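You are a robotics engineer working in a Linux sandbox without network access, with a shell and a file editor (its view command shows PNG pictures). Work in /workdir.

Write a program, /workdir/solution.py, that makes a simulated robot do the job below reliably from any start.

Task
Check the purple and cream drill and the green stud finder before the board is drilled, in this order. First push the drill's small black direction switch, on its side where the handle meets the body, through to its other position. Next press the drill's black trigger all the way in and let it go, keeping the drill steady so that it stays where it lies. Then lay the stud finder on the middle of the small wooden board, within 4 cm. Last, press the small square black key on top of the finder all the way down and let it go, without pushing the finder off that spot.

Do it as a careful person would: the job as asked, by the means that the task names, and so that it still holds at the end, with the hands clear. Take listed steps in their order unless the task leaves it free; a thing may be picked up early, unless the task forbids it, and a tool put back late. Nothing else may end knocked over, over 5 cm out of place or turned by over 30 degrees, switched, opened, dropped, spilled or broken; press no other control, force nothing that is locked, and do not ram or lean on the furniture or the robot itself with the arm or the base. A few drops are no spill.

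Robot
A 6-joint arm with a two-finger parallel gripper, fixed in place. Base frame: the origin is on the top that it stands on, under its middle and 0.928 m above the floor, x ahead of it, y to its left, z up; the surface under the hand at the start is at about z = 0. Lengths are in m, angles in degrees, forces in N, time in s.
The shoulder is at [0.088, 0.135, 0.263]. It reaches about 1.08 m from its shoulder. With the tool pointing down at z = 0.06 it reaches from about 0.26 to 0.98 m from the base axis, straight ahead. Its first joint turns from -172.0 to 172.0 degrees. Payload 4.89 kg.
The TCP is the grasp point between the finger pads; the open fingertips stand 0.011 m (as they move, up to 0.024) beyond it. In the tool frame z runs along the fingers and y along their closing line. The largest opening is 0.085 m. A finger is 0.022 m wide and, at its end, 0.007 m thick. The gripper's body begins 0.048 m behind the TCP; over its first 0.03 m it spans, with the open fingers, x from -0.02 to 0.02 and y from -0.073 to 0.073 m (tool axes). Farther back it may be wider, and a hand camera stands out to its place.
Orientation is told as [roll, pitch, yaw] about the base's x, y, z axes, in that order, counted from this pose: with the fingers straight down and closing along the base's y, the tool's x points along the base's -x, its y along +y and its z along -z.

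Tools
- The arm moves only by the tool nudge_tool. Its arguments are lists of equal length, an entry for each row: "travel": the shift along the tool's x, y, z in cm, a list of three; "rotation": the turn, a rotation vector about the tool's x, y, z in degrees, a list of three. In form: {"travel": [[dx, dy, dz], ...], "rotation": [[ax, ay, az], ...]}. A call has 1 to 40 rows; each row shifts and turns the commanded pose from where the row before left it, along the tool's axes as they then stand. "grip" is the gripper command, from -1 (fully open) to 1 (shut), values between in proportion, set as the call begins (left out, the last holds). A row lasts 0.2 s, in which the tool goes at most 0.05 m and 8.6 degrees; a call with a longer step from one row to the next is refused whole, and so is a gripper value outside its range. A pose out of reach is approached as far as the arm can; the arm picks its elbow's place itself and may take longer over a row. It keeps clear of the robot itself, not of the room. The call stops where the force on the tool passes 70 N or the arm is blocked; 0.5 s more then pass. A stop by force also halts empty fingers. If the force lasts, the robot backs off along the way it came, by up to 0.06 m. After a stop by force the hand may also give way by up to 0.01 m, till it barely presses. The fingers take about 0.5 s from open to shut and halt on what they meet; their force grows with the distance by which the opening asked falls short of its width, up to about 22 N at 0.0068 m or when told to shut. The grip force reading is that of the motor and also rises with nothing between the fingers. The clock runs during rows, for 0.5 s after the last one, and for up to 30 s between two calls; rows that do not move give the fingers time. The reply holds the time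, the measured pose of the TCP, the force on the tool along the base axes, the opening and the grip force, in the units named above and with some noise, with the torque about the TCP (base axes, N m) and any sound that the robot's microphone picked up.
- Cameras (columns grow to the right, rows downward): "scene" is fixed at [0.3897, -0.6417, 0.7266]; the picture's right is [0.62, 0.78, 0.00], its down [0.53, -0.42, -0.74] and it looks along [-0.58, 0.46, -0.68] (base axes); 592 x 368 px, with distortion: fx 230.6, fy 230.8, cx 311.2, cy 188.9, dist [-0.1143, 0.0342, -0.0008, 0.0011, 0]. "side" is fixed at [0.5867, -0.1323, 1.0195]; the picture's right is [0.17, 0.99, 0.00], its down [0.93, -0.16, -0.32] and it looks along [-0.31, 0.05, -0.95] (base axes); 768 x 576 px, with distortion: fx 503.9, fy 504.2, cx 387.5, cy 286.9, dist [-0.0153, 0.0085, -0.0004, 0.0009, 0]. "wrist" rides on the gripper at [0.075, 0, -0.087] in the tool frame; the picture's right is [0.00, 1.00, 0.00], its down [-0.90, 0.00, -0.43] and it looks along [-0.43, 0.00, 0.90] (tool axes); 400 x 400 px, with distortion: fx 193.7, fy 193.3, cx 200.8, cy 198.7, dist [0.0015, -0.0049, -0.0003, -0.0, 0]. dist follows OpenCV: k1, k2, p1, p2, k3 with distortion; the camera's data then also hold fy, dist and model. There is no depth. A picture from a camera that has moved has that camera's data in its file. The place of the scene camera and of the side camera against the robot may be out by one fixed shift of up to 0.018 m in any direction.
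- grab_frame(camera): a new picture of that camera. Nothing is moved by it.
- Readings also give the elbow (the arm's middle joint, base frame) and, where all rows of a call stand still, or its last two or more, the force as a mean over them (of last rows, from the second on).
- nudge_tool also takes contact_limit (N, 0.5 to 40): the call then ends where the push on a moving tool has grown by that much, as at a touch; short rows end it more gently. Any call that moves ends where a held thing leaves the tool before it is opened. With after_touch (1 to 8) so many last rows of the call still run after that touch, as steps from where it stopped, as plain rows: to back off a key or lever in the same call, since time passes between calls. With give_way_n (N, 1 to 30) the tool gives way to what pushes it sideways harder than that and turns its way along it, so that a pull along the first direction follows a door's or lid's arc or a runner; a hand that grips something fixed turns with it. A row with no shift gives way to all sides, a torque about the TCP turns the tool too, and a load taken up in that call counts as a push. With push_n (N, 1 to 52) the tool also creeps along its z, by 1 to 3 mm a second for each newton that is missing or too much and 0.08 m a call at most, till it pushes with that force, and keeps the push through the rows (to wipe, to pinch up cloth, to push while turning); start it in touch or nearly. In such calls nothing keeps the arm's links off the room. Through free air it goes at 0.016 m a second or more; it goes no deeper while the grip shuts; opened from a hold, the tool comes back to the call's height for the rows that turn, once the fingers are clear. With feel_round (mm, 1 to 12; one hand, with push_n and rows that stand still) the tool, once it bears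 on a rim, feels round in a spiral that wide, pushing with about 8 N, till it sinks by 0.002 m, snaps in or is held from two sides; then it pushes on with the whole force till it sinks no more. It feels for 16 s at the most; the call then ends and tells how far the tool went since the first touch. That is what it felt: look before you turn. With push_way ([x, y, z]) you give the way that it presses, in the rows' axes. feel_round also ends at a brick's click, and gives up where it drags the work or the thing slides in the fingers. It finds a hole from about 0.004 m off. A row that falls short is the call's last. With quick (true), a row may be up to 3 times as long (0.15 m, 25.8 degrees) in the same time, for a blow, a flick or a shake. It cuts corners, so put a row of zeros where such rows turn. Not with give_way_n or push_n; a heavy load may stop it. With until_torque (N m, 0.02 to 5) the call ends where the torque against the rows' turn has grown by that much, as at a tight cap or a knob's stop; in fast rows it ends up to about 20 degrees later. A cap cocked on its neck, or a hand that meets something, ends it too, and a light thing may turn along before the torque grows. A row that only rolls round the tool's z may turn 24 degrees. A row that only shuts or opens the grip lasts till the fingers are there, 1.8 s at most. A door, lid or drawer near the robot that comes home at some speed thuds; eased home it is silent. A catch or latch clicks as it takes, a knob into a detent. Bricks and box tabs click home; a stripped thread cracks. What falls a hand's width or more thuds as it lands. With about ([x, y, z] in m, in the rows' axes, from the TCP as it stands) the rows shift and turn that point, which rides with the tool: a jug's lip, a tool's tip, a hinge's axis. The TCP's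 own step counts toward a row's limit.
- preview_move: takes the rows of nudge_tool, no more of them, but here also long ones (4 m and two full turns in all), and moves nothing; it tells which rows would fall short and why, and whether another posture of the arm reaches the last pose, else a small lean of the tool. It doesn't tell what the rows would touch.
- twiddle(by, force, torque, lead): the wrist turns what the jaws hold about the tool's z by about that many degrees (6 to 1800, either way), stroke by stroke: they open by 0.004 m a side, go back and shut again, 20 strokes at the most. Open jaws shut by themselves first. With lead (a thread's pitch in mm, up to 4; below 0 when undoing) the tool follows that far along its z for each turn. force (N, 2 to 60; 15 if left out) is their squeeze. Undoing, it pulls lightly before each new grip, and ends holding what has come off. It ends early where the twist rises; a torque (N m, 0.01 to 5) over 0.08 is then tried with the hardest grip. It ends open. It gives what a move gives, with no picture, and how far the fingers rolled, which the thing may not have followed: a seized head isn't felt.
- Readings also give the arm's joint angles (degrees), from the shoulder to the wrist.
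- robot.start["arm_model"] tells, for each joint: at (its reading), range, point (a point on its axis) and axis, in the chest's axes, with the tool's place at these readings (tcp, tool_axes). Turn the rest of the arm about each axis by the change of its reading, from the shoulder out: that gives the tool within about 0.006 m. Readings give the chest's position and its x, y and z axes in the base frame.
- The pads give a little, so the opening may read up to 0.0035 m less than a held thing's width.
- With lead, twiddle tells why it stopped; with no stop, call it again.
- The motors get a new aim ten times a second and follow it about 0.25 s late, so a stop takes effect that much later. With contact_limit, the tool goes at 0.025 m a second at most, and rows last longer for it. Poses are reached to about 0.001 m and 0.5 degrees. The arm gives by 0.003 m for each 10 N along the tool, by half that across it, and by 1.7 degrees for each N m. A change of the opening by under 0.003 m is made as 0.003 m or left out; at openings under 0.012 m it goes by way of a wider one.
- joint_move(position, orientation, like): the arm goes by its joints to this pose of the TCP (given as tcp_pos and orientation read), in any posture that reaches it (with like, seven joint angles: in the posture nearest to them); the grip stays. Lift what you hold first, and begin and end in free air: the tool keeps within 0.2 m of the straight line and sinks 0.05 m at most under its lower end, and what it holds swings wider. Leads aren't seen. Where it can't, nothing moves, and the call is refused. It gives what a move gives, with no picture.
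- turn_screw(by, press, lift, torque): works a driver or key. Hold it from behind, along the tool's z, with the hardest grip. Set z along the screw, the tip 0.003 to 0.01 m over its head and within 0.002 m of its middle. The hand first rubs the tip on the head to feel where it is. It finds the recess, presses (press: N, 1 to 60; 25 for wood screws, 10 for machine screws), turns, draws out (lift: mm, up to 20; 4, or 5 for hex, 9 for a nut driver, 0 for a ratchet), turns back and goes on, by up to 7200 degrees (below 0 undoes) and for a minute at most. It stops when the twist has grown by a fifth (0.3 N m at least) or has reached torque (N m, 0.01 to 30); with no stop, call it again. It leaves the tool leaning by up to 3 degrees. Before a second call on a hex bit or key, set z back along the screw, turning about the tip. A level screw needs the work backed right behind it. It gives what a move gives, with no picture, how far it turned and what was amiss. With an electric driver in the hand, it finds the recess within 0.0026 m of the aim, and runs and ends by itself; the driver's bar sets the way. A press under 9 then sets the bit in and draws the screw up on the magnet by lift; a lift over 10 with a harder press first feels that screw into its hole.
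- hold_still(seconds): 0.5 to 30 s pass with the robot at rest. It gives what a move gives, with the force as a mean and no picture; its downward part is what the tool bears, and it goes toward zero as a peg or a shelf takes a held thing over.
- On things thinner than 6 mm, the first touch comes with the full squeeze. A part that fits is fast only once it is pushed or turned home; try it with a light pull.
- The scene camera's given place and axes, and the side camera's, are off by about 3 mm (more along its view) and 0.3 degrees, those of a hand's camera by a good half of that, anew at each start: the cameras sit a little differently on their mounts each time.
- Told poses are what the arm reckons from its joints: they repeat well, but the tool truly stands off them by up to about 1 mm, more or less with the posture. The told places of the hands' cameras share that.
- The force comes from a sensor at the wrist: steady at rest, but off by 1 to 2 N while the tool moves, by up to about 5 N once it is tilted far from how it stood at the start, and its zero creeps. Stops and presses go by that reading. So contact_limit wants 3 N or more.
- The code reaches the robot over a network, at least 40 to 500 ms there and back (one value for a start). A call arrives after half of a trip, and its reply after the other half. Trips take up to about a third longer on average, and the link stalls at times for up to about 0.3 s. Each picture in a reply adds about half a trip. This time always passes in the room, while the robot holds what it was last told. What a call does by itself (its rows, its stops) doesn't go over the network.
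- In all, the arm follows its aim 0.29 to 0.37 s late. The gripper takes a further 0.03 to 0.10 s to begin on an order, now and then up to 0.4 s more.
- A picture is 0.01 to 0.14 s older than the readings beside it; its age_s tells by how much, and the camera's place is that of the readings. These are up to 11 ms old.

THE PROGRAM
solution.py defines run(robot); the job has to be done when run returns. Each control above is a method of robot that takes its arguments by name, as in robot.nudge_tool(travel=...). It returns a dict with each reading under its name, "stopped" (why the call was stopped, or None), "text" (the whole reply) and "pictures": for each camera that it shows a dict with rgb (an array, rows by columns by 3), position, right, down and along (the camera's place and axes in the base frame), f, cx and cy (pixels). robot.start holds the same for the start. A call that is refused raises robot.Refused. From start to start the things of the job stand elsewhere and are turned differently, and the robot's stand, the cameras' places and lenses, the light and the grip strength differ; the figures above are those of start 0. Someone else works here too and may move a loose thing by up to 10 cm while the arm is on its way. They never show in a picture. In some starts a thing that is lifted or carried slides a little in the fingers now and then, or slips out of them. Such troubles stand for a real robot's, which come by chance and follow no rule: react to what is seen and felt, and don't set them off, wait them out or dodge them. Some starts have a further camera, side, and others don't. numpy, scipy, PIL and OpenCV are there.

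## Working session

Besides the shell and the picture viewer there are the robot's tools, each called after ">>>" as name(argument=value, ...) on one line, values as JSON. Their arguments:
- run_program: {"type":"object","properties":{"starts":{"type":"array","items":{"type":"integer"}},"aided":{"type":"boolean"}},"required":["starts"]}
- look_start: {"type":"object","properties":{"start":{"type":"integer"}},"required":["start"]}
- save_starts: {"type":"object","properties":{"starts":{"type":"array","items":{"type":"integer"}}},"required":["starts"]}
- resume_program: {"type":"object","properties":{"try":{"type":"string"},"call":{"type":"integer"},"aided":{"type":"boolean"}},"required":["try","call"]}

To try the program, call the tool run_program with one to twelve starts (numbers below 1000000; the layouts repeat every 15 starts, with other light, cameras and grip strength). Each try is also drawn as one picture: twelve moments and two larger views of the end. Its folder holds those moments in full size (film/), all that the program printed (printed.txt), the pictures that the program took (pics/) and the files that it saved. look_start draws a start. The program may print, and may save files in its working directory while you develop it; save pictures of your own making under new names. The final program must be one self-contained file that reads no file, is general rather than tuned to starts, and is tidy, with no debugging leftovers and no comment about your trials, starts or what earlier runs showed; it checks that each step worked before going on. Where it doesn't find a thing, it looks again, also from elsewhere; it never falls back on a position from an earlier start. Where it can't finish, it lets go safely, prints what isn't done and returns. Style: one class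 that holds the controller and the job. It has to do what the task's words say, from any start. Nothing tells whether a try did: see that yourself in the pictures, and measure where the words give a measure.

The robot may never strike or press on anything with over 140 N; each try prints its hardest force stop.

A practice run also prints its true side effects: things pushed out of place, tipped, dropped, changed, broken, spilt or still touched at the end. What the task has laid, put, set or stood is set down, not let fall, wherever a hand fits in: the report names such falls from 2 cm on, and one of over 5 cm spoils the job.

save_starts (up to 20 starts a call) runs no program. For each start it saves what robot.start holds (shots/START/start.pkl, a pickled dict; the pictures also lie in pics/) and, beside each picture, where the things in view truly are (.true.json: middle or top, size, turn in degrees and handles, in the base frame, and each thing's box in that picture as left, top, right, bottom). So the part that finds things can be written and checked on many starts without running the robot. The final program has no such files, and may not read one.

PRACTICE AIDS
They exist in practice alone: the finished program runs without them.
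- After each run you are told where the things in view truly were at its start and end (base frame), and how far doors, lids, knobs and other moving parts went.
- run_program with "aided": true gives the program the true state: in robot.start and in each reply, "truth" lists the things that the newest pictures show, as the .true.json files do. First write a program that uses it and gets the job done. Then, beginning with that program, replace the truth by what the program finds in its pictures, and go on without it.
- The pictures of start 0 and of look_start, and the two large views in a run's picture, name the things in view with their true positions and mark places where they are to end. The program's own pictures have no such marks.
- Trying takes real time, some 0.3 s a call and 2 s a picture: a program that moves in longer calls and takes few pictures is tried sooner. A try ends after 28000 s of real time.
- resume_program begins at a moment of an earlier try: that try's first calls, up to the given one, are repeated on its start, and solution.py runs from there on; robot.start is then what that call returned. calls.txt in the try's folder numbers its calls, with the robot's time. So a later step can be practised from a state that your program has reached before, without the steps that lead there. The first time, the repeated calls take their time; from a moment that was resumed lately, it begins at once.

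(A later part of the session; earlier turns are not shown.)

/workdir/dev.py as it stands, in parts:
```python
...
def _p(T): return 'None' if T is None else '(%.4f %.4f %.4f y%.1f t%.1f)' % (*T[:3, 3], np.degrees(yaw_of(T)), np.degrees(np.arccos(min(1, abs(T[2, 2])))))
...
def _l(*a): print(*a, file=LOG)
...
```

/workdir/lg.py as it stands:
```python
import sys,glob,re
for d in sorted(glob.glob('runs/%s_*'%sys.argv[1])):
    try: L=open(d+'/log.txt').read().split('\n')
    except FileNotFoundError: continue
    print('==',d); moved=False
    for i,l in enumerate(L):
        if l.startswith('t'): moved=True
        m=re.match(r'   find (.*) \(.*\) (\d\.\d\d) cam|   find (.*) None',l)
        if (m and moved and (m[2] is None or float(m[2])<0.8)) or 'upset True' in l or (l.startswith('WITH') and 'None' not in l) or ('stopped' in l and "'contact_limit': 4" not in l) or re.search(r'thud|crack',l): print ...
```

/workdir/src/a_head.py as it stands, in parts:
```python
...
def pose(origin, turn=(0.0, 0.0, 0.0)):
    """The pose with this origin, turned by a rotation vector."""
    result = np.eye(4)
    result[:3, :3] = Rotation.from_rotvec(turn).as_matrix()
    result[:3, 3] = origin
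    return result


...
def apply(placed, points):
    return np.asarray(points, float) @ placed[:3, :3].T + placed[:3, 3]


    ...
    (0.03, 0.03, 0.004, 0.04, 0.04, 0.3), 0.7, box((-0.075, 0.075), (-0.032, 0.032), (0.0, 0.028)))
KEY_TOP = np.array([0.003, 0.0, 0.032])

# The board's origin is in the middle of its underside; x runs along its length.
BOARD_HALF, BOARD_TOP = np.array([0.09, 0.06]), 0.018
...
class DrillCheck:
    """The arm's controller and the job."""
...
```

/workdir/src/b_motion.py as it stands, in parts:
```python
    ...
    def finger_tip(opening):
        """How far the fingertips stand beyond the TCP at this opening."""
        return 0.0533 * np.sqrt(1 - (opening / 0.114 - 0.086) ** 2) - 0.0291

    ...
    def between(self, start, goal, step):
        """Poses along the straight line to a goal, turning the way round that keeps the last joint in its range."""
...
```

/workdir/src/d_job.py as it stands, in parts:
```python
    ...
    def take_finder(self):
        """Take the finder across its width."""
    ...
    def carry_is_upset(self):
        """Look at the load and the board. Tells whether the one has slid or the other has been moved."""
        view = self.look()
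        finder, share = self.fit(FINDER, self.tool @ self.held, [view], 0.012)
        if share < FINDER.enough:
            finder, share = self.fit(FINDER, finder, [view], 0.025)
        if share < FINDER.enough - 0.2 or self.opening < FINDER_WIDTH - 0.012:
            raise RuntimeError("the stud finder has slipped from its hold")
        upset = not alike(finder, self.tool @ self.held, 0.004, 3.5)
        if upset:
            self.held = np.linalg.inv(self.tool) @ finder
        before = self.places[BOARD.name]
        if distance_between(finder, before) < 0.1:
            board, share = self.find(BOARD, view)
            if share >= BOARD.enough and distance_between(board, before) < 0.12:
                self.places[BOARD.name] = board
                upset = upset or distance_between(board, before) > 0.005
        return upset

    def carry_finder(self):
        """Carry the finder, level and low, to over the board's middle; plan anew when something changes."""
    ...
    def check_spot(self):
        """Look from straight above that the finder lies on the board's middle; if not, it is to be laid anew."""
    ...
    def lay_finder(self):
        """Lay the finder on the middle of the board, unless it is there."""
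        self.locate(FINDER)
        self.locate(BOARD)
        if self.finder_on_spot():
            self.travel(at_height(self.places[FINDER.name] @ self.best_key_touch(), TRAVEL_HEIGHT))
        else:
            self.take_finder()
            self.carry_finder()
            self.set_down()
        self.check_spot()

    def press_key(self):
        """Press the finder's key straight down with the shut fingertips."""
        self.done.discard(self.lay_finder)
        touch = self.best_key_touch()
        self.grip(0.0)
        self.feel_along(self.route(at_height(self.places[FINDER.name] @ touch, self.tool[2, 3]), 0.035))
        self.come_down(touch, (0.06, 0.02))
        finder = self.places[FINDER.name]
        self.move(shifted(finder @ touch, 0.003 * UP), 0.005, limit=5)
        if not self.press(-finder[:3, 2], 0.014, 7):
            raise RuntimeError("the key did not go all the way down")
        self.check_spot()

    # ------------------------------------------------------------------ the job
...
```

>>> run_program(starts=[107,109,110,112,113,115,117,119])

```text
start 107: the program ran to its end; ended at 148 s after 96 calls; force stops 0; side effects: none; picture: runs/010_start107/film.png
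truly, at the start (base frame, m): cordless drill trigger middle [0.301, -0.213, 0.1], slid to -0.0 (shut 0.0, open 0.008); stud finder middle [0.46, -0.515, 0.014], turned -30.0 degrees; stain sample board middle [0.621, -0.309, 0.009], turned 161.0 degrees; stud finder key middle [0.462, -0.516, 0.029], slid to -0.0 (shut 0.0, open 0.003); cordless drill chuck middle [0.276, -0.24, 0.173], turned to -0.0 degrees (shut 0.0, open 360.0); cordless drill middle [0.308, -0.205, 0.067], turned 137.0 degrees
truly, at the end (base frame, m): cordless drill trigger middle [0.301, -0.214, 0.1], slid to -0.0 (shut 0.0, open 0.008); stud finder middle [0.619, -0.31, 0.032], turned 11.0 degrees; stain sample board middle [0.621, -0.309, 0.009], turned 161.0 degrees; stud finder key middle [0.622, -0.309, 0.047], slid to -0.0 (shut 0.0, open 0.003); cordless drill chuck middle [0.276, -0.24, 0.173], turned to -22506.5 degrees (shut 0.0, open 360.0); cordless drill battery middle [0.384, -0.126, 0.055], turned 137.0 degrees; cordless drill middle [0.308, -0.206, 0.067], turned 137.0 degrees
truly, parts that move: cordless drill trigger slides from 0 (shut) to 8 (open) mm: -0 at the start, -0 to 8 on the way, -0 at the end; stud finder key slides from 0 (shut) to 3 (open) mm: -0 at the start, -0 to 3 on the way, -0 at the end; cordless drill chuck turns from 0 (shut) to 360 (open) degrees: -0 at the start, -22506.5 to -0 on the way, -22506.5 at the end; cordless drill direction switch slides from -4 (shut) to 4 (open) mm: 4 at the start, -4 to 4 on the way, -4 at the end
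All four steps are done.

start 109: the program ran to its end; ended at 140 s after 98 calls; force stops 0; side effects: none; picture: runs/010_start109/film.png
truly, at the start (base frame, m): cordless drill trigger middle [0.301, -0.213, 0.1], slid to -0.0 (shut 0.0, open 0.008); stud finder middle [0.443, -0.529, 0.014], turned 148.0 degrees; stain sample board middle [0.664, -0.279, 0.009], turned 70.0 degrees; stud finder key middle [0.44, -0.527, 0.029], slid to -0.0 (shut 0.0, open 0.003); cordless drill chuck middle [0.276, -0.24, 0.173], turned to -0.0 degrees (shut 0.0, open 360.0); cordless drill battery middle [0.384, -0.126, 0.055], turned 137.0 degrees; cordless drill middle [0.308, -0.205, 0.067], turned 137.0 degrees
truly, at the end (base frame, m): cordless drill direction switch middle [0.287, -0.234, 0.087], slid to -0.004 (shut -0.004, open 0.004); cordless drill trigger middle [0.301, -0.213, 0.1], slid to -0.0 (shut 0.0, open 0.008); stud finder middle [0.652, -0.28, 0.032], turned -170.0 degrees; stain sample board middle [0.664, -0.279, 0.009], turned 70.0 degrees; stud finder key middle [0.649, -0.281, 0.047], slid to -0.0 (shut 0.0, open 0.003); cordless drill chuck middle [0.276, -0.24, 0.173], turned to -20569.7 degrees (shut 0.0, open 360.0); cordless drill battery middle [0.384, -0.126, 0.055], turned 137.0 degrees
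truly, parts that move: cordless drill trigger slides from 0 (shut) to 8 (open) mm: -0 at the start, -0 to 8 on the way, -0 at the end; stud finder key slides from 0 (shut) to 3 (open) mm: -0 at the start, -0 to 3 on the way, -0 at the end; cordless drill chuck turns from 0 (shut) to 360 (open) degrees: -0 at the start, -20569.7 to -0 on the way, -20569.7 at the end; cordless drill direction switch slides from -4 (shut) to 4 (open) mm: 4 at the start, -4 to 4 on the way, -4 at the end; phone side key slides from 0 (shut) to 1 (open) mm: -0 at the start, -0 to -0 on the way, -0 at the end
All four steps are done.

start 110: the program ran to its end; ended at 138 s after 101 calls; force stops 0; side effects: none; picture: runs/010_start110/film.png
truly, at the start (base frame, m): cordless drill trigger middle [0.301, -0.213, 0.1], slid to -0.0 (shut 0.0, open 0.008); stud finder middle [0.504, -0.476, 0.014], turned 129.0 degrees; stain sample board middle [0.462, -0.298, 0.009], turned 41.0 degrees; stud finder key middle [0.502, -0.474, 0.029], slid to -0.0 (shut 0.0, open 0.003); cordless drill battery middle [0.384, -0.126, 0.055], turned 137.0 degrees; cordless drill chuck middle [0.276, -0.24, 0.173], turned to -0.0 degrees (shut 0.0, open 360.0); cordless drill middle [0.308, -0.205, 0.067], turned 137.0 degrees; phone middle [0.369, 0.142, 0.006], turned -65.0 degrees
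truly, at the end (base frame, m): cordless drill direction switch middle [0.287, -0.234, 0.087], slid to -0.004 (shut -0.004, open 0.004); cordless drill trigger middle [0.301, -0.213, 0.1], slid to -0.0 (shut 0.0, open 0.008); stud finder middle [0.468, -0.306, 0.032], turned -94.0 degrees; stain sample board middle [0.462, -0.298, 0.009], turned 41.0 degrees; stud finder key middle [0.468, -0.309, 0.047], slid to -0.0 (shut 0.0, open 0.003); cordless drill chuck middle [0.276, -0.24, 0.173], turned to -18307.9 degrees (shut 0.0, open 360.0); cordless drill middle [0.308, -0.206, 0.067], turned 137.0 degrees; cordless drill battery middle [0.384, -0.126, 0.055], turned 137.0 degrees
truly, parts that move: cordless drill trigger slides from 0 (shut) to 8 (open) mm: -0 at the start, -0 to 8 on the way, -0 at the end; stud finder key slides from 0 (shut) to 3 (open) mm: -0 at the start, -0 to 3 on the way, -0 at the end; cordless drill chuck turns from 0 (shut) to 360 (open) degrees: -0 at the start, -18307.9 to -0 on the way, -18307.9 at the end; cordless drill direction switch slides from -4 (shut) to 4 (open) mm: 4 at the start, -4 to 4 on the way, -4 at the end; phone side key slides from 0 (shut) to 1 (open) mm: -0 at the start, -0 to -0 on the way, -0 at the end
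All four steps are done.

start 112: the program ran to its end; ended at 137 s after 94 calls; force stops 0; side effects: none; picture: runs/010_start112/film.png
truly, at the start (base frame, m): cordless drill direction switch middle [0.281, -0.228, 0.087], slid to 0.004 (shut -0.004, open 0.004); cordless drill trigger middle [0.301, -0.213, 0.1], slid to -0.0 (shut 0.0, open 0.008); stud finder middle [0.433, -0.532, 0.014], turned -46.0 degrees; stain sample board middle [0.516, -0.308, 0.009], turned 157.0 degrees; stud finder key middle [0.435, -0.534, 0.029], slid to -0.0 (shut 0.0, open 0.003); cordless drill chuck middle [0.276, -0.24, 0.173], turned to -0.0 degrees (shut 0.0, open 360.0); cordless drill battery middle [0.384, -0.126, 0.055], turned 137.0 degrees; cordless drill middle [0.308, -0.205, 0.067], turned 137.0 degrees
truly, at the end (base frame, m): cordless drill direction switch middle [0.287, -0.234, 0.087], slid to -0.004 (shut -0.004, open 0.004); cordless drill trigger middle [0.301, -0.213, 0.1], slid to -0.0 (shut 0.0, open 0.008); stud finder middle [0.513, -0.308, 0.032], turned -69.0 degrees; stain sample board middle [0.516, -0.308, 0.009], turned 157.0 degrees; stud finder key middle [0.514, -0.311, 0.047], slid to -0.0 (shut 0.0, open 0.003); cordless drill chuck middle [0.276, -0.24, 0.173], turned to -21274.5 degrees (shut 0.0, open 360.0); cordless drill middle [0.308, -0.206, 0.067], turned 137.0 degrees; cordless drill battery middle [0.384, -0.126, 0.055], turned 137.0 degrees
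truly, parts that move: cordless drill direction switch slides from -4 (shut) to 4 (open) mm: 4 at the start, -4 to 4 on the way, -4 at the end; cordless drill trigger slides from 0 (shut) to 8 (open) mm: -0 at the start, -0 to 8 on the way, -0 at the end; stud finder key slides from 0 (shut) to 3 (open) mm: -0 at the start, -0 to 3 on the way, -0 at the end; cordless drill chuck turns from 0 (shut) to 360 (open) degrees: -0 at the start, -21274.5 to -0 on the way, -21274.5 at the end; phone side key slides from 0 (shut) to 1 (open) mm: -0 at the start, -0 to -0 on the way, -0 at the end
All four steps are done.

start 113: the program ran to its end; ended at 137 s after 94 calls; force stops 0; side effects: none; picture: runs/010_start113/film.png
truly, at the start (base frame, m): cordless drill direction switch middle [0.281, -0.228, 0.087], slid to 0.004 (shut -0.004, open 0.004); cordless drill trigger middle [0.301, -0.213, 0.1], slid to -0.0 (shut 0.0, open 0.008); stud finder middle [0.393, -0.442, 0.014], turned 73.0 degrees; stain sample board middle [0.574, -0.142, 0.009], turned 13.0 degrees; stud finder key middle [0.393, -0.439, 0.029], slid to -0.0 (shut 0.0, open 0.003); cordless drill chuck middle [0.276, -0.24, 0.173], turned to -0.0 degrees (shut 0.0, open 360.0); cordless drill battery middle [0.384, -0.126, 0.055], turned 137.0 degrees; cordless drill middle [0.308, -0.205, 0.067], turned 137.0 degrees
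truly, at the end (base frame, m): cordless drill direction switch middle [0.287, -0.234, 0.087], slid to -0.004 (shut -0.004, open 0.004); cordless drill trigger middle [0.301, -0.213, 0.1], slid to -0.0 (shut 0.0, open 0.008); stud finder middle [0.572, -0.142, 0.032], turned 133.0 degrees; stain sample board middle [0.574, -0.142, 0.009], turned 13.0 degrees; stud finder key middle [0.57, -0.139, 0.047], slid to -0.0 (shut 0.0, open 0.003); cordless drill battery middle [0.384, -0.126, 0.055], turned 137.0 degrees; cordless drill chuck middle [0.276, -0.24, 0.173], turned to -17822.7 degrees (shut 0.0, open 360.0); cordless drill middle [0.308, -0.206, 0.067], turned 137.0 degrees
truly, parts that move: cordless drill direction switch slides from -4 (shut) to 4 (open) mm: 4 at the start, -4 to 4 on the way, -4 at the end; cordless drill trigger slides from 0 (shut) to 8 (open) mm: -0 at the start, -0 to 8 on the way, -0 at the end; stud finder key slides from 0 (shut) to 3 (open) mm: -0 at the start, -0 to 3 on the way, -0 at the end; cordless drill chuck turns from 0 (shut) to 360 (open) degrees: -0 at the start, -17822.7 to -0 on the way, -17822.7 at the end; phone side key slides from 0 (shut) to 1 (open) mm: -0 at the start, -0 to -0 on the way, -0 at the end
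All four steps are done.

start 115: the program ran to its end; ended at 168 s after 114 calls; force stops 0; side effects: none; picture: runs/010_start115/film.png
truly, at the start (base frame, m): cordless drill direction switch middle [0.281, -0.228, 0.087], slid to 0.004 (shut -0.004, open 0.004); cordless drill trigger middle [0.301, -0.213, 0.1], slid to -0.0 (shut 0.0, open 0.008); stud finder middle [0.39, -0.445, 0.014], turned 8.0 degrees; stain sample board middle [0.577, -0.247, 0.009], turned 107.0 degrees; stud finder key middle [0.393, -0.444, 0.029], slid to -0.0 (shut 0.0, open 0.003); cordless drill chuck middle [0.276, -0.24, 0.173], turned to -0.0 degrees (shut 0.0, open 360.0)
truly, at the end (base frame, m): cordless drill direction switch middle [0.287, -0.234, 0.087], slid to -0.004 (shut -0.004, open 0.004); cordless drill trigger middle [0.301, -0.213, 0.1], slid to -0.0 (shut 0.0, open 0.008); stud finder middle [0.564, -0.248, 0.032], turned 48.0 degrees; stain sample board middle [0.577, -0.247, 0.009], turned 107.0 degrees; stud finder key middle [0.566, -0.246, 0.047], slid to -0.0 (shut 0.0, open 0.003); cordless drill chuck middle [0.276, -0.24, 0.173], turned to -22093.2 degrees (shut 0.0, open 360.0); cordless drill battery middle [0.384, -0.126, 0.055], turned 137.0 degrees; cordless drill middle [0.308, -0.206, 0.067], turned 137.0 degrees
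truly, parts that move: cordless drill direction switch slides from -4 (shut) to 4 (open) mm: 4 at the start, -4 to 4 on the way, -4 at the end; cordless drill trigger slides from 0 (shut) to 8 (open) mm: -0 at the start, -0 to 8 on the way, -0 at the end; stud finder key slides from 0 (shut) to 3 (open) mm: -0 at the start, -0 to 3 on the way, -0 at the end; cordless drill chuck turns from 0 (shut) to 360 (open) degrees: -0 at the start, -22093.2 to -0 on the way, -22093.2 at the end
Setback while trying to lay the stud finder on the middle of the board: the stud finder has been moved.
All four steps are done.

start 117: the program ran to its end; ended at 139 s after 100 calls; force stops 0; side effects: none; picture: runs/010_start117/film.png
truly, at the start (base frame, m): cordless drill direction switch middle [0.281, -0.228, 0.087], slid to 0.004 (shut -0.004, open 0.004); cordless drill trigger middle [0.301, -0.213, 0.1], slid to -0.0 (shut 0.0, open 0.008); stud finder middle [0.367, -0.435, 0.014], turned 44.0 degrees; stain sample board middle [0.538, -0.307, 0.009], turned -164.0 degrees; stud finder key middle [0.369, -0.433, 0.029], slid to -0.0 (shut 0.0, open 0.003); cordless drill chuck middle [0.276, -0.24, 0.173], turned to -0.0 degrees (shut 0.0, open 360.0); cordless drill middle [0.308, -0.205, 0.067], turned 137.0 degrees; cordless drill battery middle [0.384, -0.126, 0.055], turned 137.0 degrees
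truly, at the end (base frame, m): cordless drill direction switch middle [0.287, -0.234, 0.087], slid to -0.004 (shut -0.004, open 0.004); cordless drill trigger middle [0.301, -0.213, 0.1], slid to -0.0 (shut 0.0, open 0.008); stud finder middle [0.535, -0.307, 0.032], turned 166.0 degrees; stain sample board middle [0.538, -0.307, 0.009], turned -164.0 degrees; stud finder key middle [0.533, -0.306, 0.047], slid to -0.0 (shut 0.0, open 0.003); cordless drill chuck middle [0.276, -0.24, 0.173], turned to -16661.0 degrees (shut 0.0, open 360.0); cordless drill battery middle [0.384, -0.126, 0.055], turned 137.0 degrees; cordless drill middle [0.308, -0.206, 0.067], turned 137.0 degrees
truly, parts that move: cordless drill direction switch slides from -4 (shut) to 4 (open) mm: 4 at the start, -4 to 4 on the way, -4 at the end; cordless drill trigger slides from 0 (shut) to 8 (open) mm: -0 at the start, -0 to 8 on the way, -0 at the end; stud finder key slides from 0 (shut) to 3 (open) mm: -0 at the start, -0 to 3 on the way, -0 at the end; cordless drill chuck turns from 0 (shut) to 360 (open) degrees: -0 at the start, -16661 to -0 on the way, -16661 at the end; phone side key slides from 0 (shut) to 1 (open) mm: -0 at the start, -0 to -0 on the way, -0 at the end
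All four steps are done.

start 119: the program ran to its end; ended at 141 s after 95 calls; force stops 0; side effects: none; picture: runs/010_start119/film.png
truly, at the start (base frame, m): cordless drill direction switch middle [0.281, -0.228, 0.087], slid to 0.004 (shut -0.004, open 0.004); cordless drill trigger middle [0.301, -0.213, 0.1], slid to -0.0 (shut 0.0, open 0.008); stud finder middle [0.559, -0.365, 0.014], turned 144.0 degrees; stain sample board middle [0.687, -0.195, 0.009], turned 116.0 degrees; stud finder key middle [0.557, -0.364, 0.029], slid to -0.0 (shut 0.0, open 0.003); cordless drill chuck middle [0.276, -0.24, 0.173], turned to -0.0 degrees (shut 0.0, open 360.0); cordless drill battery middle [0.384, -0.126, 0.055], turned 137.0 degrees; cordless drill middle [0.308, -0.205, 0.067], turned 137.0 degrees
truly, at the end (base frame, m): cordless drill direction switch middle [0.287, -0.234, 0.087], slid to -0.004 (shut -0.004, open 0.004); cordless drill trigger middle [0.301, -0.213, 0.1], slid to -0.0 (shut 0.0, open 0.008); stud finder middle [0.678, -0.203, 0.032], turned 161.0 degrees; stain sample board middle [0.687, -0.195, 0.009], turned 116.0 degrees; stud finder key middle [0.675, -0.202, 0.047], slid to -0.0 (shut 0.0, open 0.003); cordless drill battery middle [0.384, -0.126, 0.055], turned 137.0 degrees; cordless drill chuck middle [0.276, -0.24, 0.173], turned to -18681.6 degrees (shut 0.0, open 360.0)
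truly, parts that move: cordless drill direction switch slides from -4 (shut) to 4 (open) mm: 4 at the start, -4 to 4 on the way, -4 at the end; cordless drill trigger slides from 0 (shut) to 8 (open) mm: -0 at the start, -0 to 8 on the way, -0 at the end; stud finder key slides from 0 (shut) to 3 (open) mm: -0 at the start, -0 to 3 on the way, -0 at the end; cordless drill chuck turns from 0 (shut) to 360 (open) degrees: -0 at the start, -18681.6 to -0 on the way, -18681.6 at the end; phone side key slides from 0 (shut) to 1 (open) mm: -0 at the start, -0 to -0 on the way, -0 at the end
All four steps are done.
```

```bash
cd /workdir && python3 lg.py 010; ls runs/010_start115; for d in runs/010_*; do ls $d/pics | grep -c side; done; grep -h "upset" runs/010_start115/log.txt
```

```text
== runs/010_start107
  15    find drill (0.2845 -0.2318 -0.0000 y137.4 t0.0) 0.73 cam z 0.47
  94    find board (0.6190 -0.3100 -0.0000 y158.8 t0.0) 0.00 cam z 0.14
== runs/010_start109
  14    find drill (0.2866 -0.2324 -0.0000 y137.8 t0.0) 0.71 cam z 0.47
  95    find board (0.6611 -0.2790 0.0001 y69.9 t0.0) 0.00 cam z 0.14
== runs/010_start110
  15    find drill (0.2856 -0.2309 -0.0000 y137.0 t0.0) 0.73 cam z 0.47
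== runs/010_start112
  71    find board (0.5114 -0.3074 0.0001 y157.0 t0.0) 0.76 cam z 0.45
== runs/010_start113
  95    find board (0.5736 -0.1412 -0.0002 y12.9 t0.0) 0.79 cam z 0.14
== runs/010_start115
  70    find board (0.5719 -0.2478 0.0000 y106.8 t0.0) 0.75 cam z 0.45
  85 WITHDRAW the stud finder has been moved
== runs/010_start117
  95    find board (0.5362 -0.3075 0.0001 y15.7 t0.0) 0.00 cam z 0.14
== runs/010_start119
  92    find board (0.6866 -0.1951 0.0000 y116.3 t0.0) 0.00 cam z 0.15
calls.txt
film
film.png
log.txt
pics
printed.txt
solution.py
2
2
2
2
2
4
2
2
   upset False (0.4367 -0.3730 0.0342 y13.0 t0.4) in hand (-0.0120 0.0000 0.0238 y180.0 t0.0)
   upset False (0.4830 -0.2942 0.0347 y38.7 t0.4) in hand (-0.0120 0.0000 0.0238 y180.0 t0.0)
   upset False (0.5491 -0.2523 0.0354 y47.0 t0.2) in hand (-0.0120 0.0000 0.0238 y180.0 t0.0)
   upset False (0.5626 -0.2488 0.0343 y47.5 t0.4) in hand (-0.0120 0.0000 0.0238 y180.0 t0.0)
```

```bash
cd /workdir && python3 - <<'E'
import re
p='src/d_job.py'; s=open(p).read()
s=s.replace('''        else:
            self.take_finder()
            self.carry_finder()''','''        else:
            self.done.discard(self.press_key)
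            self.take_finder()
            self.carry_finder()''')
s=s.replace('''            raise RuntimeError("the key did not go all the way down")
        self.check_spot()''','''            raise RuntimeError("the key did not go all the way down")
        self.done.add(self.press_key)
        self.check_spot()''')
open(p,'w').write(s)
E
cat > fault.py <<'E'

# ---- development fault injection
import random, os
random.seed(os.urandom(8))
FAULT = dict(noside=True, kind=random.choice(KINDS), at=random.uniform(*AT), used=False)
_l('FAULT', FAULT); print('FAULT', FAULT['kind'], round(FAULT['at'], 3))
_init = DrillCheck.__init__
def _init2(self, robot):
    if FAULT['noside']: robot.start['pictures'].pop('side', None)
    _init(self, robot)
DrillCheck.__init__ = _init2
_n = DrillCheck.nudge
def _n2(self, poses, **k):
    if FAULT['kind'] == 'drop' and not FAULT['used'] and self.held is not None and 'grip' not in k:
        for i, p in enumerate(poses):
            f = p @ self.held
            if f[2, 3] > 0.03 and np.linalg.norm((f - self.places['board'])[:2, 3]) < FAULT['at']:
                FAULT['used'] = True
                _l('DROP at', _p(f))
                _n(self, poses[:i + 1], **k)
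                _n(self, [self.tool], grip=1 - 2 * 0.072 / 0.085)
                _n(self, [self.tool], grip=1)
                return _n(self, poses[i:], **k)
    if FAULT['kind'] == 'slide' and not FAULT['used'] and k.get('grip') == 1 and self.tool[2, 3] < 0.04 and not self.at_drill:
        FAULT['used'] = True
        t0 = self.tool
        off = pose((random.uniform(-.015, .015), 0, random.uniform(-.008, -.003)), (0, np.radians(random.uniform(-15, 15)), 0))
        _l('SLIDE', _p(off))
        _n(self, self.between(t0, t0 @ off, 0.004))
        return _n(self, [self.tool], **k)
    return _n(self, poses, **k)
DrillCheck.nudge = _n2
E
cat > build.sh <<'E'
cd /workdir; cat src/a_head.py src/b_motion.py src/c_vision.py src/d_job.py > core.py
if [ "$1" = final ]; then cp core.py solution.py; elif [ "$1" = fault ]; then (cat core.py dev.py; echo "$2"; cat fault.py) > solution.py; else cat core.py dev.py > solution.py; fi
python3 -c "import core" && wc -l core.py && awk 'length>120{print FILENAME": "FNR}' core.py
E
sh build.sh fault "KINDS=['drop','drop','drop','slide']; AT=(0.03,0.16)"
```

```text
918 core.py
```

>>> run_program(starts=[15,17,19,20,23,29])

```text
start 15: the program ran to its end; ended at 173 s after 123 calls; force stops 0; side effects: none; picture: runs/011_start15/film.png
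truly, at the start (base frame, m): cordless drill direction switch middle [0.281, -0.229, 0.087], slid to 0.004 (shut -0.004, open 0.004); cordless drill trigger middle [0.301, -0.213, 0.1], slid to -0.0 (shut 0.0, open 0.008); stud finder middle [0.593, -0.228, 0.014], turned 40.0 degrees; stain sample board middle [0.489, -0.091, 0.009], turned 109.0 degrees; stud finder key middle [0.595, -0.226, 0.029], slid to -0.0 (shut 0.0, open 0.003); cordless drill chuck middle [0.276, -0.24, 0.173], turned to -0.0 degrees (shut 0.0, open 360.0); cordless drill middle [0.308, -0.206, 0.067], turned 137.0 degrees; cordless drill battery middle [0.384, -0.126, 0.055], turned 137.0 degrees
truly, at the end (base frame, m): cordless drill direction switch middle [0.287, -0.234, 0.087], slid to -0.004 (shut -0.004, open 0.004); cordless drill trigger middle [0.301, -0.214, 0.1], slid to -0.0 (shut 0.0, open 0.008); stud finder middle [0.507, -0.091, 0.032], turned -26.0 degrees; stain sample board middle [0.489, -0.091, 0.009], turned 109.0 degrees; stud finder key middle [0.509, -0.093, 0.047], slid to -0.0 (shut 0.0, open 0.003); cordless drill battery middle [0.384, -0.126, 0.055], turned 137.0 degrees; cordless drill chuck middle [0.276, -0.24, 0.173], turned to -20531.9 degrees (shut 0.0, open 360.0); cordless drill middle [0.308, -0.206, 0.067], turned 137.0 degrees; phone side key middle [0.354, 0.062, 0.007], slid to -0.0 (shut 0.0, open 0.001); phone middle [0.315, 0.087, 0.006], turned -65.0 degrees
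truly, parts that move: cordless drill direction switch slides from -4 (shut) to 4 (open) mm: 4 at the start, -4 to 4 on the way, -4 at the end; cordless drill trigger slides from 0 (shut) to 8 (open) mm: -0 at the start, -0 to 8 on the way, -0 at the end; stud finder key slides from 0 (shut) to 3 (open) mm: -0 at the start, -0 to 3 on the way, -0 at the end; cordless drill chuck turns from 0 (shut) to 360 (open) degrees: -0 at the start, -20531.9 to -0 on the way, -20531.9 at the end; phone side key slides from 0 (shut) to 1 (open) mm: -0 at the start, -0 to -0 on the way, -0 at the end
FAULT drop 0.05
Setback while trying to lay the stud finder on the middle of the board: the move was stopped: stopped in row 2: the held thing left the tool; the commanded pose is now the measured one.
All four steps are done.

start 17: the program ran to its end; ended at 146 s after 102 calls; force stops 0; side effects: none; picture: runs/011_start17/film.png
truly, at the start (base frame, m): cordless drill trigger middle [0.301, -0.213, 0.1], slid to -0.0 (shut 0.0, open 0.008); stud finder middle [0.46, -0.515, 0.014], turned -30.0 degrees; stain sample board middle [0.621, -0.309, 0.009], turned 161.0 degrees; stud finder key middle [0.462, -0.516, 0.029], slid to -0.0 (shut 0.0, open 0.003); cordless drill battery middle [0.384, -0.126, 0.055], turned 137.0 degrees; cordless drill chuck middle [0.276, -0.24, 0.173], turned to -0.0 degrees (shut 0.0, open 360.0)
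truly, at the end (base frame, m): cordless drill trigger middle [0.301, -0.213, 0.1], slid to -0.0 (shut 0.0, open 0.008); stud finder middle [0.622, -0.31, 0.032], turned 26.0 degrees; stain sample board middle [0.621, -0.309, 0.009], turned 161.0 degrees; stud finder key middle [0.625, -0.308, 0.047], slid to -0.0 (shut 0.0, open 0.003); cordless drill chuck middle [0.276, -0.24, 0.173], turned to -20800.3 degrees (shut 0.0, open 360.0); cordless drill battery middle [0.384, -0.126, 0.055], turned 137.0 degrees; cordless drill middle [0.308, -0.206, 0.067], turned 137.0 degrees
truly, parts that move: cordless drill trigger slides from 0 (shut) to 8 (open) mm: -0 at the start, -0 to 8 on the way, -0 at the end; stud finder key slides from 0 (shut) to 3 (open) mm: -0 at the start, -0 to 3 on the way, -0 at the end; cordless drill chuck turns from 0 (shut) to 360 (open) degrees: -0 at the start, -20800.3 to -0 on the way, -20800.3 at the end; cordless drill direction switch slides from -4 (shut) to 4 (open) mm: 4 at the start, -4 to 4 on the way, -4 at the end
FAULT drop 0.06
All four steps are done.

start 19: the program ran to its end; ended at 134 s after 100 calls; force stops 0; side effects: none; picture: runs/011_start19/film.png
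truly, at the start (base frame, m): cordless drill direction switch middle [0.281, -0.228, 0.087], slid to 0.004 (shut -0.004, open 0.004); cordless drill trigger middle [0.301, -0.213, 0.1], slid to -0.0 (shut 0.0, open 0.008); stud finder middle [0.443, -0.529, 0.014], turned 148.0 degrees; stain sample board middle [0.664, -0.279, 0.009], turned 70.0 degrees; stud finder key middle [0.44, -0.527, 0.029], slid to -0.0 (shut 0.0, open 0.003); cordless drill chuck middle [0.276, -0.24, 0.173], turned to -0.0 degrees (shut 0.0, open 360.0); cordless drill battery middle [0.384, -0.126, 0.055], turned 137.0 degrees; cordless drill middle [0.308, -0.205, 0.067], turned 137.0 degrees; phone middle [0.364, 0.137, 0.006], turned -65.0 degrees
truly, at the end (base frame, m): cordless drill direction switch middle [0.287, -0.234, 0.087], slid to -0.004 (shut -0.004, open 0.004); cordless drill trigger middle [0.301, -0.213, 0.1], slid to -0.0 (shut 0.0, open 0.008); stud finder middle [0.664, -0.279, 0.032], turned -170.0 degrees; stain sample board middle [0.664, -0.279, 0.009], turned 70.0 degrees; stud finder key middle [0.661, -0.279, 0.047], slid to -0.0 (shut 0.0, open 0.003); cordless drill chuck middle [0.276, -0.24, 0.173], turned to -16895.3 degrees (shut 0.0, open 360.0); cordless drill battery middle [0.384, -0.126, 0.055], turned 137.0 degrees
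truly, parts that move: cordless drill direction switch slides from -4 (shut) to 4 (open) mm: 4 at the start, -4 to 4 on the way, -4 at the end; cordless drill trigger slides from 0 (shut) to 8 (open) mm: -0 at the start, -0 to 8 on the way, -0 at the end; stud finder key slides from 0 (shut) to 3 (open) mm: -0 at the start, -0 to 3 on the way, -0 at the end; cordless drill chuck turns from 0 (shut) to 360 (open) degrees: -0 at the start, -16895.3 to -0 on the way, -16895.3 at the end; phone side key slides from 0 (shut) to 1 (open) mm: -0 at the start, -0 to -0 on the way, -0 at the end
FAULT slide 0.14
All four steps are done.

start 20: the program ran to its end; ended at 202 s after 128 calls; force stops 0; side effects: none; picture: runs/011_start20/film.png
truly, at the start (base frame, m): cordless drill direction switch middle [0.281, -0.228, 0.087], slid to 0.004 (shut -0.004, open 0.004); cordless drill trigger middle [0.301, -0.213, 0.1], slid to -0.0 (shut 0.0, open 0.008); stud finder middle [0.504, -0.476, 0.014], turned 129.0 degrees; stain sample board middle [0.462, -0.298, 0.009], turned 41.0 degrees; stud finder key middle [0.502, -0.474, 0.029], slid to -0.0 (shut 0.0, open 0.003); cordless drill chuck middle [0.276, -0.24, 0.173], turned to -0.0 degrees (shut 0.0, open 360.0); cordless drill battery middle [0.384, -0.126, 0.055], turned 137.0 degrees; cordless drill middle [0.308, -0.205, 0.067], turned 137.0 degrees
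truly, at the end (base frame, m): cordless drill direction switch middle [0.287, -0.234, 0.087], slid to -0.004 (shut -0.004, open 0.004); cordless drill trigger middle [0.301, -0.213, 0.1], slid to -0.0 (shut 0.0, open 0.008); stud finder middle [0.462, -0.298, 0.032], turned -34.0 degrees; stain sample board middle [0.462, -0.298, 0.009], turned 41.0 degrees; stud finder key middle [0.465, -0.3, 0.047], slid to -0.0 (shut 0.0, open 0.003); cordless drill chuck middle [0.276, -0.24, 0.173], turned to -21055.2 degrees (shut 0.0, open 360.0); cordless drill middle [0.308, -0.206, 0.067], turned 137.0 degrees; cordless drill battery middle [0.384, -0.126, 0.055], turned 137.0 degrees
truly, parts that move: cordless drill direction switch slides from -4 (shut) to 4 (open) mm: 4 at the start, -4 to 4 on the way, -4 at the end; cordless drill trigger slides from 0 (shut) to 8 (open) mm: -0 at the start, -0 to 8 on the way, -0 at the end; stud finder key slides from 0 (shut) to 3 (open) mm: -0 at the start, -0 to 3 on the way, -0 at the end; cordless drill chuck turns from 0 (shut) to 360 (open) degrees: -0 at the start, -21055.2 to -0 on the way, -21055.2 at the end; phone side key slides from 0 (shut) to 1 (open) mm: -0 at the start, -0 to -0 on the way, -0 at the end
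FAULT drop 0.051
Setback while trying to lay the stud finder on the middle of the board: the stud finder has been moved.
All four steps are done.

start 23: the program ran to its end; ended at 168 s after 100 calls; force stops 0; side effects: none; picture: runs/011_start23/film.png
truly, at the start (base frame, m): cordless drill trigger middle [0.301, -0.213, 0.1], slid to -0.0 (shut 0.0, open 0.008); stud finder middle [0.393, -0.442, 0.014], turned 73.0 degrees; stain sample board middle [0.574, -0.142, 0.009], turned 13.0 degrees; stud finder key middle [0.393, -0.439, 0.029], slid to -0.0 (shut 0.0, open 0.003); cordless drill chuck middle [0.276, -0.24, 0.173], turned to -0.0 degrees (shut 0.0, open 360.0)
truly, at the end (base frame, m): cordless drill direction switch middle [0.287, -0.234, 0.087], slid to -0.004 (shut -0.004, open 0.004); cordless drill trigger middle [0.301, -0.214, 0.1], slid to -0.0 (shut 0.0, open 0.008); stud finder middle [0.574, -0.144, 0.032], turned 134.0 degrees; stain sample board middle [0.574, -0.142, 0.009], turned 13.0 degrees; stud finder key middle [0.572, -0.142, 0.047], slid to -0.0 (shut 0.0, open 0.003); cordless drill battery middle [0.384, -0.126, 0.055], turned 137.0 degrees; cordless drill chuck middle [0.276, -0.24, 0.173], turned to -24382.6 degrees (shut 0.0, open 360.0); cordless drill middle [0.308, -0.206, 0.067], turned 137.0 degrees
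truly, parts that move: cordless drill trigger slides from 0 (shut) to 8 (open) mm: -0 at the start, -0 to 8 on the way, -0 at the end; stud finder key slides from 0 (shut) to 3 (open) mm: -0 at the start, -0 to 3 on the way, -0 at the end; cordless drill chuck turns from 0 (shut) to 360 (open) degrees: -0 at the start, -24382.6 to -0 on the way, -24382.6 at the end; cordless drill direction switch slides from -4 (shut) to 4 (open) mm: 4 at the start, -4 to 4 on the way, -4 at the end; phone side key slides from 0 (shut) to 1 (open) mm: -0 at the start, -0 to -0 on the way, -0 at the end
FAULT slide 0.101
All four steps are done.

start 29: the program ran to its end; ended at 168 s after 115 calls; force stops 0; side effects: none; picture: runs/011_start29/film.png
truly, at the start (base frame, m): cordless drill trigger middle [0.301, -0.213, 0.1], slid to -0.0 (shut 0.0, open 0.008); stud finder middle [0.559, -0.365, 0.014], turned 144.0 degrees; stain sample board middle [0.687, -0.195, 0.009], turned 116.0 degrees; stud finder key middle [0.557, -0.364, 0.029], slid to -0.0 (shut 0.0, open 0.003); cordless drill chuck middle [0.276, -0.24, 0.173], turned to -0.0 degrees (shut 0.0, open 360.0)
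truly, at the end (base frame, m): cordless drill trigger middle [0.301, -0.213, 0.1], slid to -0.0 (shut 0.0, open 0.008); stud finder middle [0.678, -0.202, 0.032], turned 162.0 degrees; stain sample board middle [0.687, -0.195, 0.009], turned 116.0 degrees; stud finder key middle [0.675, -0.201, 0.047], slid to -0.0 (shut 0.0, open 0.003); cordless drill battery middle [0.384, -0.126, 0.055], turned 137.0 degrees; cordless drill chuck middle [0.276, -0.24, 0.173], turned to -21619.0 degrees (shut 0.0, open 360.0)
truly, parts that move: cordless drill trigger slides from 0 (shut) to 8 (open) mm: -0 at the start, -0 to 8 on the way, -0 at the end; stud finder key slides from 0 (shut) to 3 (open) mm: -0 at the start, -0 to 3 on the way, -0 at the end; cordless drill chuck turns from 0 (shut) to 360 (open) degrees: -0 at the start, -21619 to -0 on the way, -21619 at the end; cordless drill direction switch slides from -4 (shut) to 4 (open) mm: 4 at the start, -4 to 4 on the way, -4 at the end; phone side key slides from 0 (shut) to 1 (open) mm: -0 at the start, -0 to -0 on the way, -0 at the end
FAULT slide 0.133
Setback while trying to lay the stud finder on the middle of the board: the stud finder has been moved.
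All four steps are done.
```

```bash
cd /workdir && python3 lg.py 011; for s in 15 17 20; do echo "== $s"; awk '/DROP/{f=1} f{print; n++} n>24{exit}' runs/011_start$s/log.txt | cut -c1-210; done
```

```text
== runs/011_start15
  88    find board (0.4873 -0.0904 -0.0001 y109.2 t0.0) 0.00 cam z 0.15
  96    upset True (0.5148 -0.0976 0.0177 y-14.6 t0.5) in hand (0.0050 -0.0006 0.0414 y177.8 t0.5)
  97 t106.2 n2 {} (0.5205 -0.0981 0.0761 y163.3 t0.7) e0.7 F [0.5, -0.4, -0.1] w0.0175 J7 -11.6  stopped in row 2: the held thing left the tool; the commanded pose is now the measured one
  98 WITHDRAW the move was stopped: stopped in row 2: the held thing left the tool; the commanded pose is now the measured one
== runs/011_start17
  91    find board (0.6170 -0.3095 0.0000 y160.8 t0.0) 0.00 cam z 0.15
  99    upset True (0.6200 -0.3098 0.0187 y27.4 t0.3) in hand (-0.0017 -0.0001 0.0407 y178.1 t0.5)
== runs/011_start19
  87    upset True (0.4421 -0.5282 0.0257 y148.1 t10.4) in hand (-0.0065 -0.0003 0.0322 y0.2 t10.6)
  97    find board (0.6646 -0.2792 0.0000 y69.7 t0.0) 0.00 cam z 0.14
== runs/011_start20
  13    find drill (0.2855 -0.2309 -0.0000 y138.3 t0.0) 0.79 cam z 0.47
  83 WITHDRAW the stud finder has been moved
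  105    find stud finder (0.5530 -0.4187 0.0000 y121.9 t0.0) 0.79 cam z 0.11
  112    find board (0.4621 -0.2977 -0.0002 y41.8 t0.0) 0.72 cam z 0.15
  119    find board (0.4620 -0.2977 -0.0002 y41.7 t0.0) 0.77 cam z 0.15
  120    upset True (0.4819 -0.3371 0.0190 y100.3 t0.2) in hand (-0.0086 0.0009 0.0397 y-2.7 t0.3)
  123    find board (0.4622 -0.2978 -0.0002 y41.6 t0.0) 0.79 cam z 0.16
  140    find board (0.4625 -0.2982 -0.0007 y41.6 t0.0) 0.74 cam z 0.16
== runs/011_start23
  88    upset True (0.3916 -0.4420 0.0317 y73.0 t2.6) in hand (-0.0012 -0.0008 0.0270 y0.2 t2.7)
== runs/011_start29
  80 WITHDRAW the stud finder has been moved
  108    upset True (0.5037 -0.3170 0.0296 y143.2 t4.6) in hand (-0.0111 -0.0002 0.0292 y-0.2 t4.8)
  116    find board (0.6870 -0.1951 0.0000 y116.5 t0.0) 0.00 cam z 0.15
== 15
DROP at (0.5325 -0.1102 0.0353 y-2.6 t0.1)
t99.7 n3 {'contact_limit': 8} (0.5448 -0.1100 0.0591 y177.4 t0.1) e0.8 F [1.1, -0.5, -1.5] w0.0612 J7 -25.8  
t100.8 n1 {'grip': -0.6941176470588233} (0.5448 -0.1101 0.0591 y176.9 t0.1) e0.1 F [0.9, -0.3, 0.0] w0.0720 J7 -25.3  
t102.6 n1 {'grip': 1} (0.5448 -0.1100 0.0591 y176.9 t0.0) e0.1 F [0.6, -0.6, 0.3] w0.0604 J7 -25.3  
t104.7 n4 {'contact_limit': 8} (0.5197 -0.0985 0.0591 y163.2 t0.0) e0.7 F [1.4, 0.1, -0.1] w0.0604 J7 -11.9  
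   find board (0.4880 -0.0906 -0.0004 y108.7 t0.0) 0.98 cam z 0.15
   upset True (0.5148 -0.0976 0.0177 y-14.6 t0.5) in hand (0.0050 -0.0006 0.0414 y177.8 t0.5)
t106.2 n2 {} (0.5205 -0.0981 0.0761 y163.3 t0.7) e0.7 F [0.5, -0.4, -0.1] w0.0175 J7 -11.6  stopped in row 2: the held thing left the tool; the commanded pose is now the measured one
WITHDRAW the move was stopped: stopped in row 2: the held thing left the tool; the commanded pose is now the measured one
t108.5 n8 {} (0.5203 -0.0983 0.3401 y163.3 t0.6) e0.3 F [0.6, -0.2, -0.5] w0.0000 J7 -11.6  
t110.1 n1 {'grip': -1.0} (0.5203 -0.0983 0.3399 y163.3 t0.6) e0.2 F [0.9, -0.2, -0.3] w0.0852 J7 -11.6  
   route 5 to (0.3853 -0.0729 0.3800 y169.3 t4.9) over -0.033 gap 0.164
t111.9 n5 {} (0.3851 -0.0723 0.3802 y169.4 t4.9) e0.6 F [0.5, -0.5, -0.7] w0.0852 J7 -27.2  
   find stud finder (0.5059 -0.0965 0.0322 y-14.7 t1.7) 0.93 cam z 0.46
   find stud finder (0.4954 -0.1073 0.0311 y-13.6 t1.1) 0.99 cam z 0.57
   route 4 to (0.3347 -0.1950 0.3800 y149.8 t3.0) over -0.049 gap 0.105
t114.0 n4 {} (0.3348 -0.1950 0.3797 y149.7 t2.9) e0.3 F [0.4, 0.6, -0.1] w0.0852 J7 -29.8  
   find stud finder (0.5062 -0.0986 0.0283 y-13.7 t2.0) 0.95 cam z 0.46
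t115.1 n1 {'grip': -1.0} (0.3348 -0.1950 0.3796 y149.7 t2.9) e0.1 F [0.7, 0.3, 0.0] w0.0852 J7 -29.8  
   route 4 to (0.3780 -0.0702 0.3800 y169.5 t1.8) over -0.048 gap 0.112
t116.7 n4 {} (0.3785 -0.0699 0.3796 y169.3 t1.8) e0.7 F [0.7, -0.6, 0.2] w0.0852 J7 -26.5  
   find board (0.4869 -0.0916 -0.0004 y108.7 t0.0) 0.81 cam z 0.47
   grasp (0.0000 0.0000 0.0238 y180.0 t0.0)
   route 4 to (0.5069 -0.0989 0.3400 y166.3 t2.0) over -0.011 gap 0.179
t118.4 n3 {} (0.4747 -0.0914 0.3488 y167.1 t1.4) e1.1 F [0.3, -0.1, -0.1] w0.0852 J7 -17.8  
== 17
DROP at (0.5729 -0.3460 0.0347 y11.5 t0.1)
t104.2 n2 {} (0.5730 -0.3453 0.0593 y-168.4 t0.1) e1.1 F [-0.2, -0.1, -1.4] w0.0600 J7 -58.0  
t105.4 n1 {'grip': -0.6941176470588233} (0.5728 -0.3454 0.0592 y-168.5 t0.1) e0.2 F [-0.5, -0.1, 0.2] w0.0720 J7 -58.0  
t107.2 n1 {'grip': 1} (0.5728 -0.3454 0.0595 y-168.5 t0.1) e0.3 F [-0.4, -0.2, 0.1] w0.0596 J7 -58.0  
t109.0 n5 {} (0.6185 -0.3103 0.0594 y-154.5 t0.1) e0.7 F [-1.2, -0.8, 3.0] w0.0596 J7 -66.7  
   find board (0.6203 -0.3099 -0.0001 y160.7 t0.0) 1.00 cam z 0.15
   upset True (0.6200 -0.3098 0.0187 y27.4 t0.3) in hand (-0.0017 -0.0001 0.0407 y178.1 t0.5)
t110.5 n2 {} (0.6190 -0.3105 0.0740 y-154.4 t0.6) e1.8 F [0.1, -0.1, -1.7] w0.0596 J7 -66.5  
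   route 1 to (0.6189 -0.3101 0.0757 y-156.2 t0.5) over -0.025 gap 0.165
   find board (0.6204 -0.3102 -0.0002 y160.8 t0.0) 1.00 cam z 0.16
   upset False (0.6202 -0.3101 0.0333 y27.5 t0.4) in hand (-0.0017 -0.0001 0.0407 y178.1 t0.5)
t111.9 n1 {} (0.6187 -0.3102 0.0761 y-155.9 t0.7) e0.4 F [-0.4, 0.1, -1.6] w0.0596 J7 -65.0  
   find board (0.6201 -0.3100 -0.0003 y160.8 t0.0) 1.00 cam z 0.16
   upset False (0.6203 -0.3101 0.0354 y26.0 t0.3) in hand (-0.0017 -0.0001 0.0407 y178.1 t0.5)
t115.7 n27 {'contact_limit': 4} (0.6189 -0.3104 0.0595 y-155.9 t0.5) e22.6 F [-0.5, 0.0, 0.7] w0.0596 J7 -65.1  stopped in row 14: the force on the tool changed by as much as was asked; the commanded pose now l
t116.9 n1 {'grip': -0.7411764705882351} (0.6189 -0.3104 0.0595 y-156.4 t0.5) e0.0 F [0.0, 0.2, 0.6] w0.0740 J7 -64.6  
t118.7 n5 {} (0.6188 -0.3100 0.2202 y-156.4 t0.5) e0.5 F [0.0, -0.1, -0.1] w0.0740 J7 -64.6  
   find stud finder (0.6204 -0.3104 0.0180 y25.8 t0.0) 1.00 cam z 0.31
   find board (0.6202 -0.3102 -0.0003 y160.8 t0.0) 1.00 cam z 0.31
   touch (0.0030 0.0000 0.0560 y180.0 t0.0)
t120.6 n1 {'grip': 1.0} (0.6189 -0.3101 0.2199 y-156.4 t0.5) e0.3 F [0.0, -0.3, -0.3] w0.0000 J7 -64.6  
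   route 1 to (0.6231 -0.3091 0.2199 y-154.2 t0.0) over 0.005 gap 0.237
t121.7 n1 {'contact_limit': 8} (0.6234 -0.3091 0.2201 y-154.2 t0.1) e0.4 F [-0.4, 0.2, 0.3] w0.0000 J7 -66.6  
t125.9 n3 {'contact_limit': 5} (0.6228 -0.3092 0.1340 y-154.2 t0.1) e0.3 F [-0.4, -0.1, 0.6] w0.0000 J7 -66.6  
   find stud finder (0.6204 -0.3101 0.0180 y26.0 t0.0) 1.00 cam z 0.22
== 20
DROP at (0.4843 -0.3417 0.0348 y107.3 t0.2)
t146.7 n4 {} (0.4815 -0.3305 0.0584 y107.3 t0.2) e0.9 F [0.5, 0.1, -2.0] w0.0612 J7 20.0  
t147.9 n1 {'grip': -0.6941176470588233} (0.4815 -0.3306 0.0583 y107.4 t0.2) e0.1 F [0.5, 0.0, -0.4] w0.0718 J7 20.0  
t149.7 n1 {'grip': 1} (0.4813 -0.3304 0.0586 y107.4 t0.2) e0.4 F [-0.1, -0.4, -0.2] w0.0608 J7 19.9  
t151.2 n3 {} (0.4799 -0.3289 0.0588 y97.6 t0.3) e0.3 F [-0.6, 0.0, -0.4] w0.0608 J7 29.7  
   find board (0.4620 -0.2977 -0.0002 y41.7 t0.0) 0.77 cam z 0.15
   upset True (0.4819 -0.3371 0.0190 y100.3 t0.2) in hand (-0.0086 0.0009 0.0397 y-2.7 t0.3)
t153.1 n2 {} (0.4800 -0.3286 0.0745 y97.6 t0.3) e0.4 F [-0.2, 0.0, -1.8] w0.0608 J7 29.7  
   route 28 to (0.4694 -0.3019 0.0747 y-36.1 t0.3) over -0.003 gap 0.029
   find board (0.4622 -0.2978 -0.0002 y41.6 t0.0) 0.79 cam z 0.16
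   upset False (0.4819 -0.3368 0.0347 y100.3 t0.3) in hand (-0.0086 0.0009 0.0397 y-2.7 t0.3)
t155.1 n3 {} (0.4709 -0.3254 0.0744 y83.3 t0.4) e0.5 F [0.6, -0.6, -1.4] w0.0608 J7 43.3  
t156.6 n3 {'contact_limit': 8} (0.4615 -0.3236 0.0745 y69.0 t0.3) e0.5 F [-0.1, 0.0, -1.4] w0.0608 J7 57.0  
   find board (0.4624 -0.2978 -0.0003 y41.7 t0.0) 0.92 cam z 0.16
   upset False (0.4593 -0.3318 0.0347 y71.7 t0.2) in hand (-0.0086 0.0009 0.0397 y-2.7 t0.3)
t159.1 n6 {'contact_limit': 8} (0.4440 -0.3185 0.0749 y40.3 t0.3) e0.7 F [0.0, 0.2, -1.4] w0.0608 J7 84.4  
   find board (0.4625 -0.2977 -0.0005 y41.6 t0.0) 0.95 cam z 0.16
   upset False (0.4382 -0.3247 0.0351 y43.0 t0.1) in hand (-0.0086 0.0009 0.0397 y-2.7 t0.3)
t161.1 n4 {'contact_limit': 8} (0.4373 -0.3138 0.0741 y21.3 t0.3) e0.7 F [0.1, -0.3, -1.9] w0.0608 J7 103.0  
t162.4 n2 {} (0.4430 -0.3118 0.0747 y11.5 t0.3) e0.4 F [-0.2, 0.1, -1.6] w0.0608 J7 113.6  
   find board (0.4620 -0.2975 -0.0007 y41.4 t0.0) 0.95 cam z 0.16
   upset False (0.4348 -0.3146 0.0350 y14.2 t0.3) in hand (-0.0086 0.0009 0.0397 y-2.7 t0.3)
t164.8 n6 {} (0.4583 -0.3059 0.0747 y-16.8 t0.2) e0.5 F [-0.2, 0.6, -2.1] w0.0608 J7 143.7  
   find board (0.4623 -0.2982 -0.0007 y41.4 t0.0) 0.86 cam z 0.16
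   upset False (0.4499 -0.3043 0.0350 y-14.1 t0.2) in hand (-0.0086 0.0009 0.0397 y-2.7 t0.3)
```

```bash
cd /workdir && python3 - <<'E'
p='src/d_job.py'; s=open(p).read()
s=s.replace('''            self.held = np.linalg.inv(self.tool) @ finder
        before''','''            self.held = np.linalg.inv(self.tool) @ finder
            if apply(np.linalg.inv(self.held), (0, 0, self.finger_tip(self.opening)))[2] > HIGHEST_HOLD:
                raise RuntimeError("the stud finder has slid to the ends of the fingers")
        before''')
open(p,'w').write(s)
p='src/a_head.py'; s=open(p).read()
s=s.replace('''KEY_TOP = np.array([0.003, 0.0, 0.032])
''','''KEY_TOP = np.array([0.003, 0.0, 0.032])
HIGHEST_HOLD = 0.018  # of the fingertips on its sides
''')
open(p,'w').write(s)
E
sh build.sh fault "KINDS=['drop']; AT=(0.075,0.14)"
```

```text
921 core.py
```

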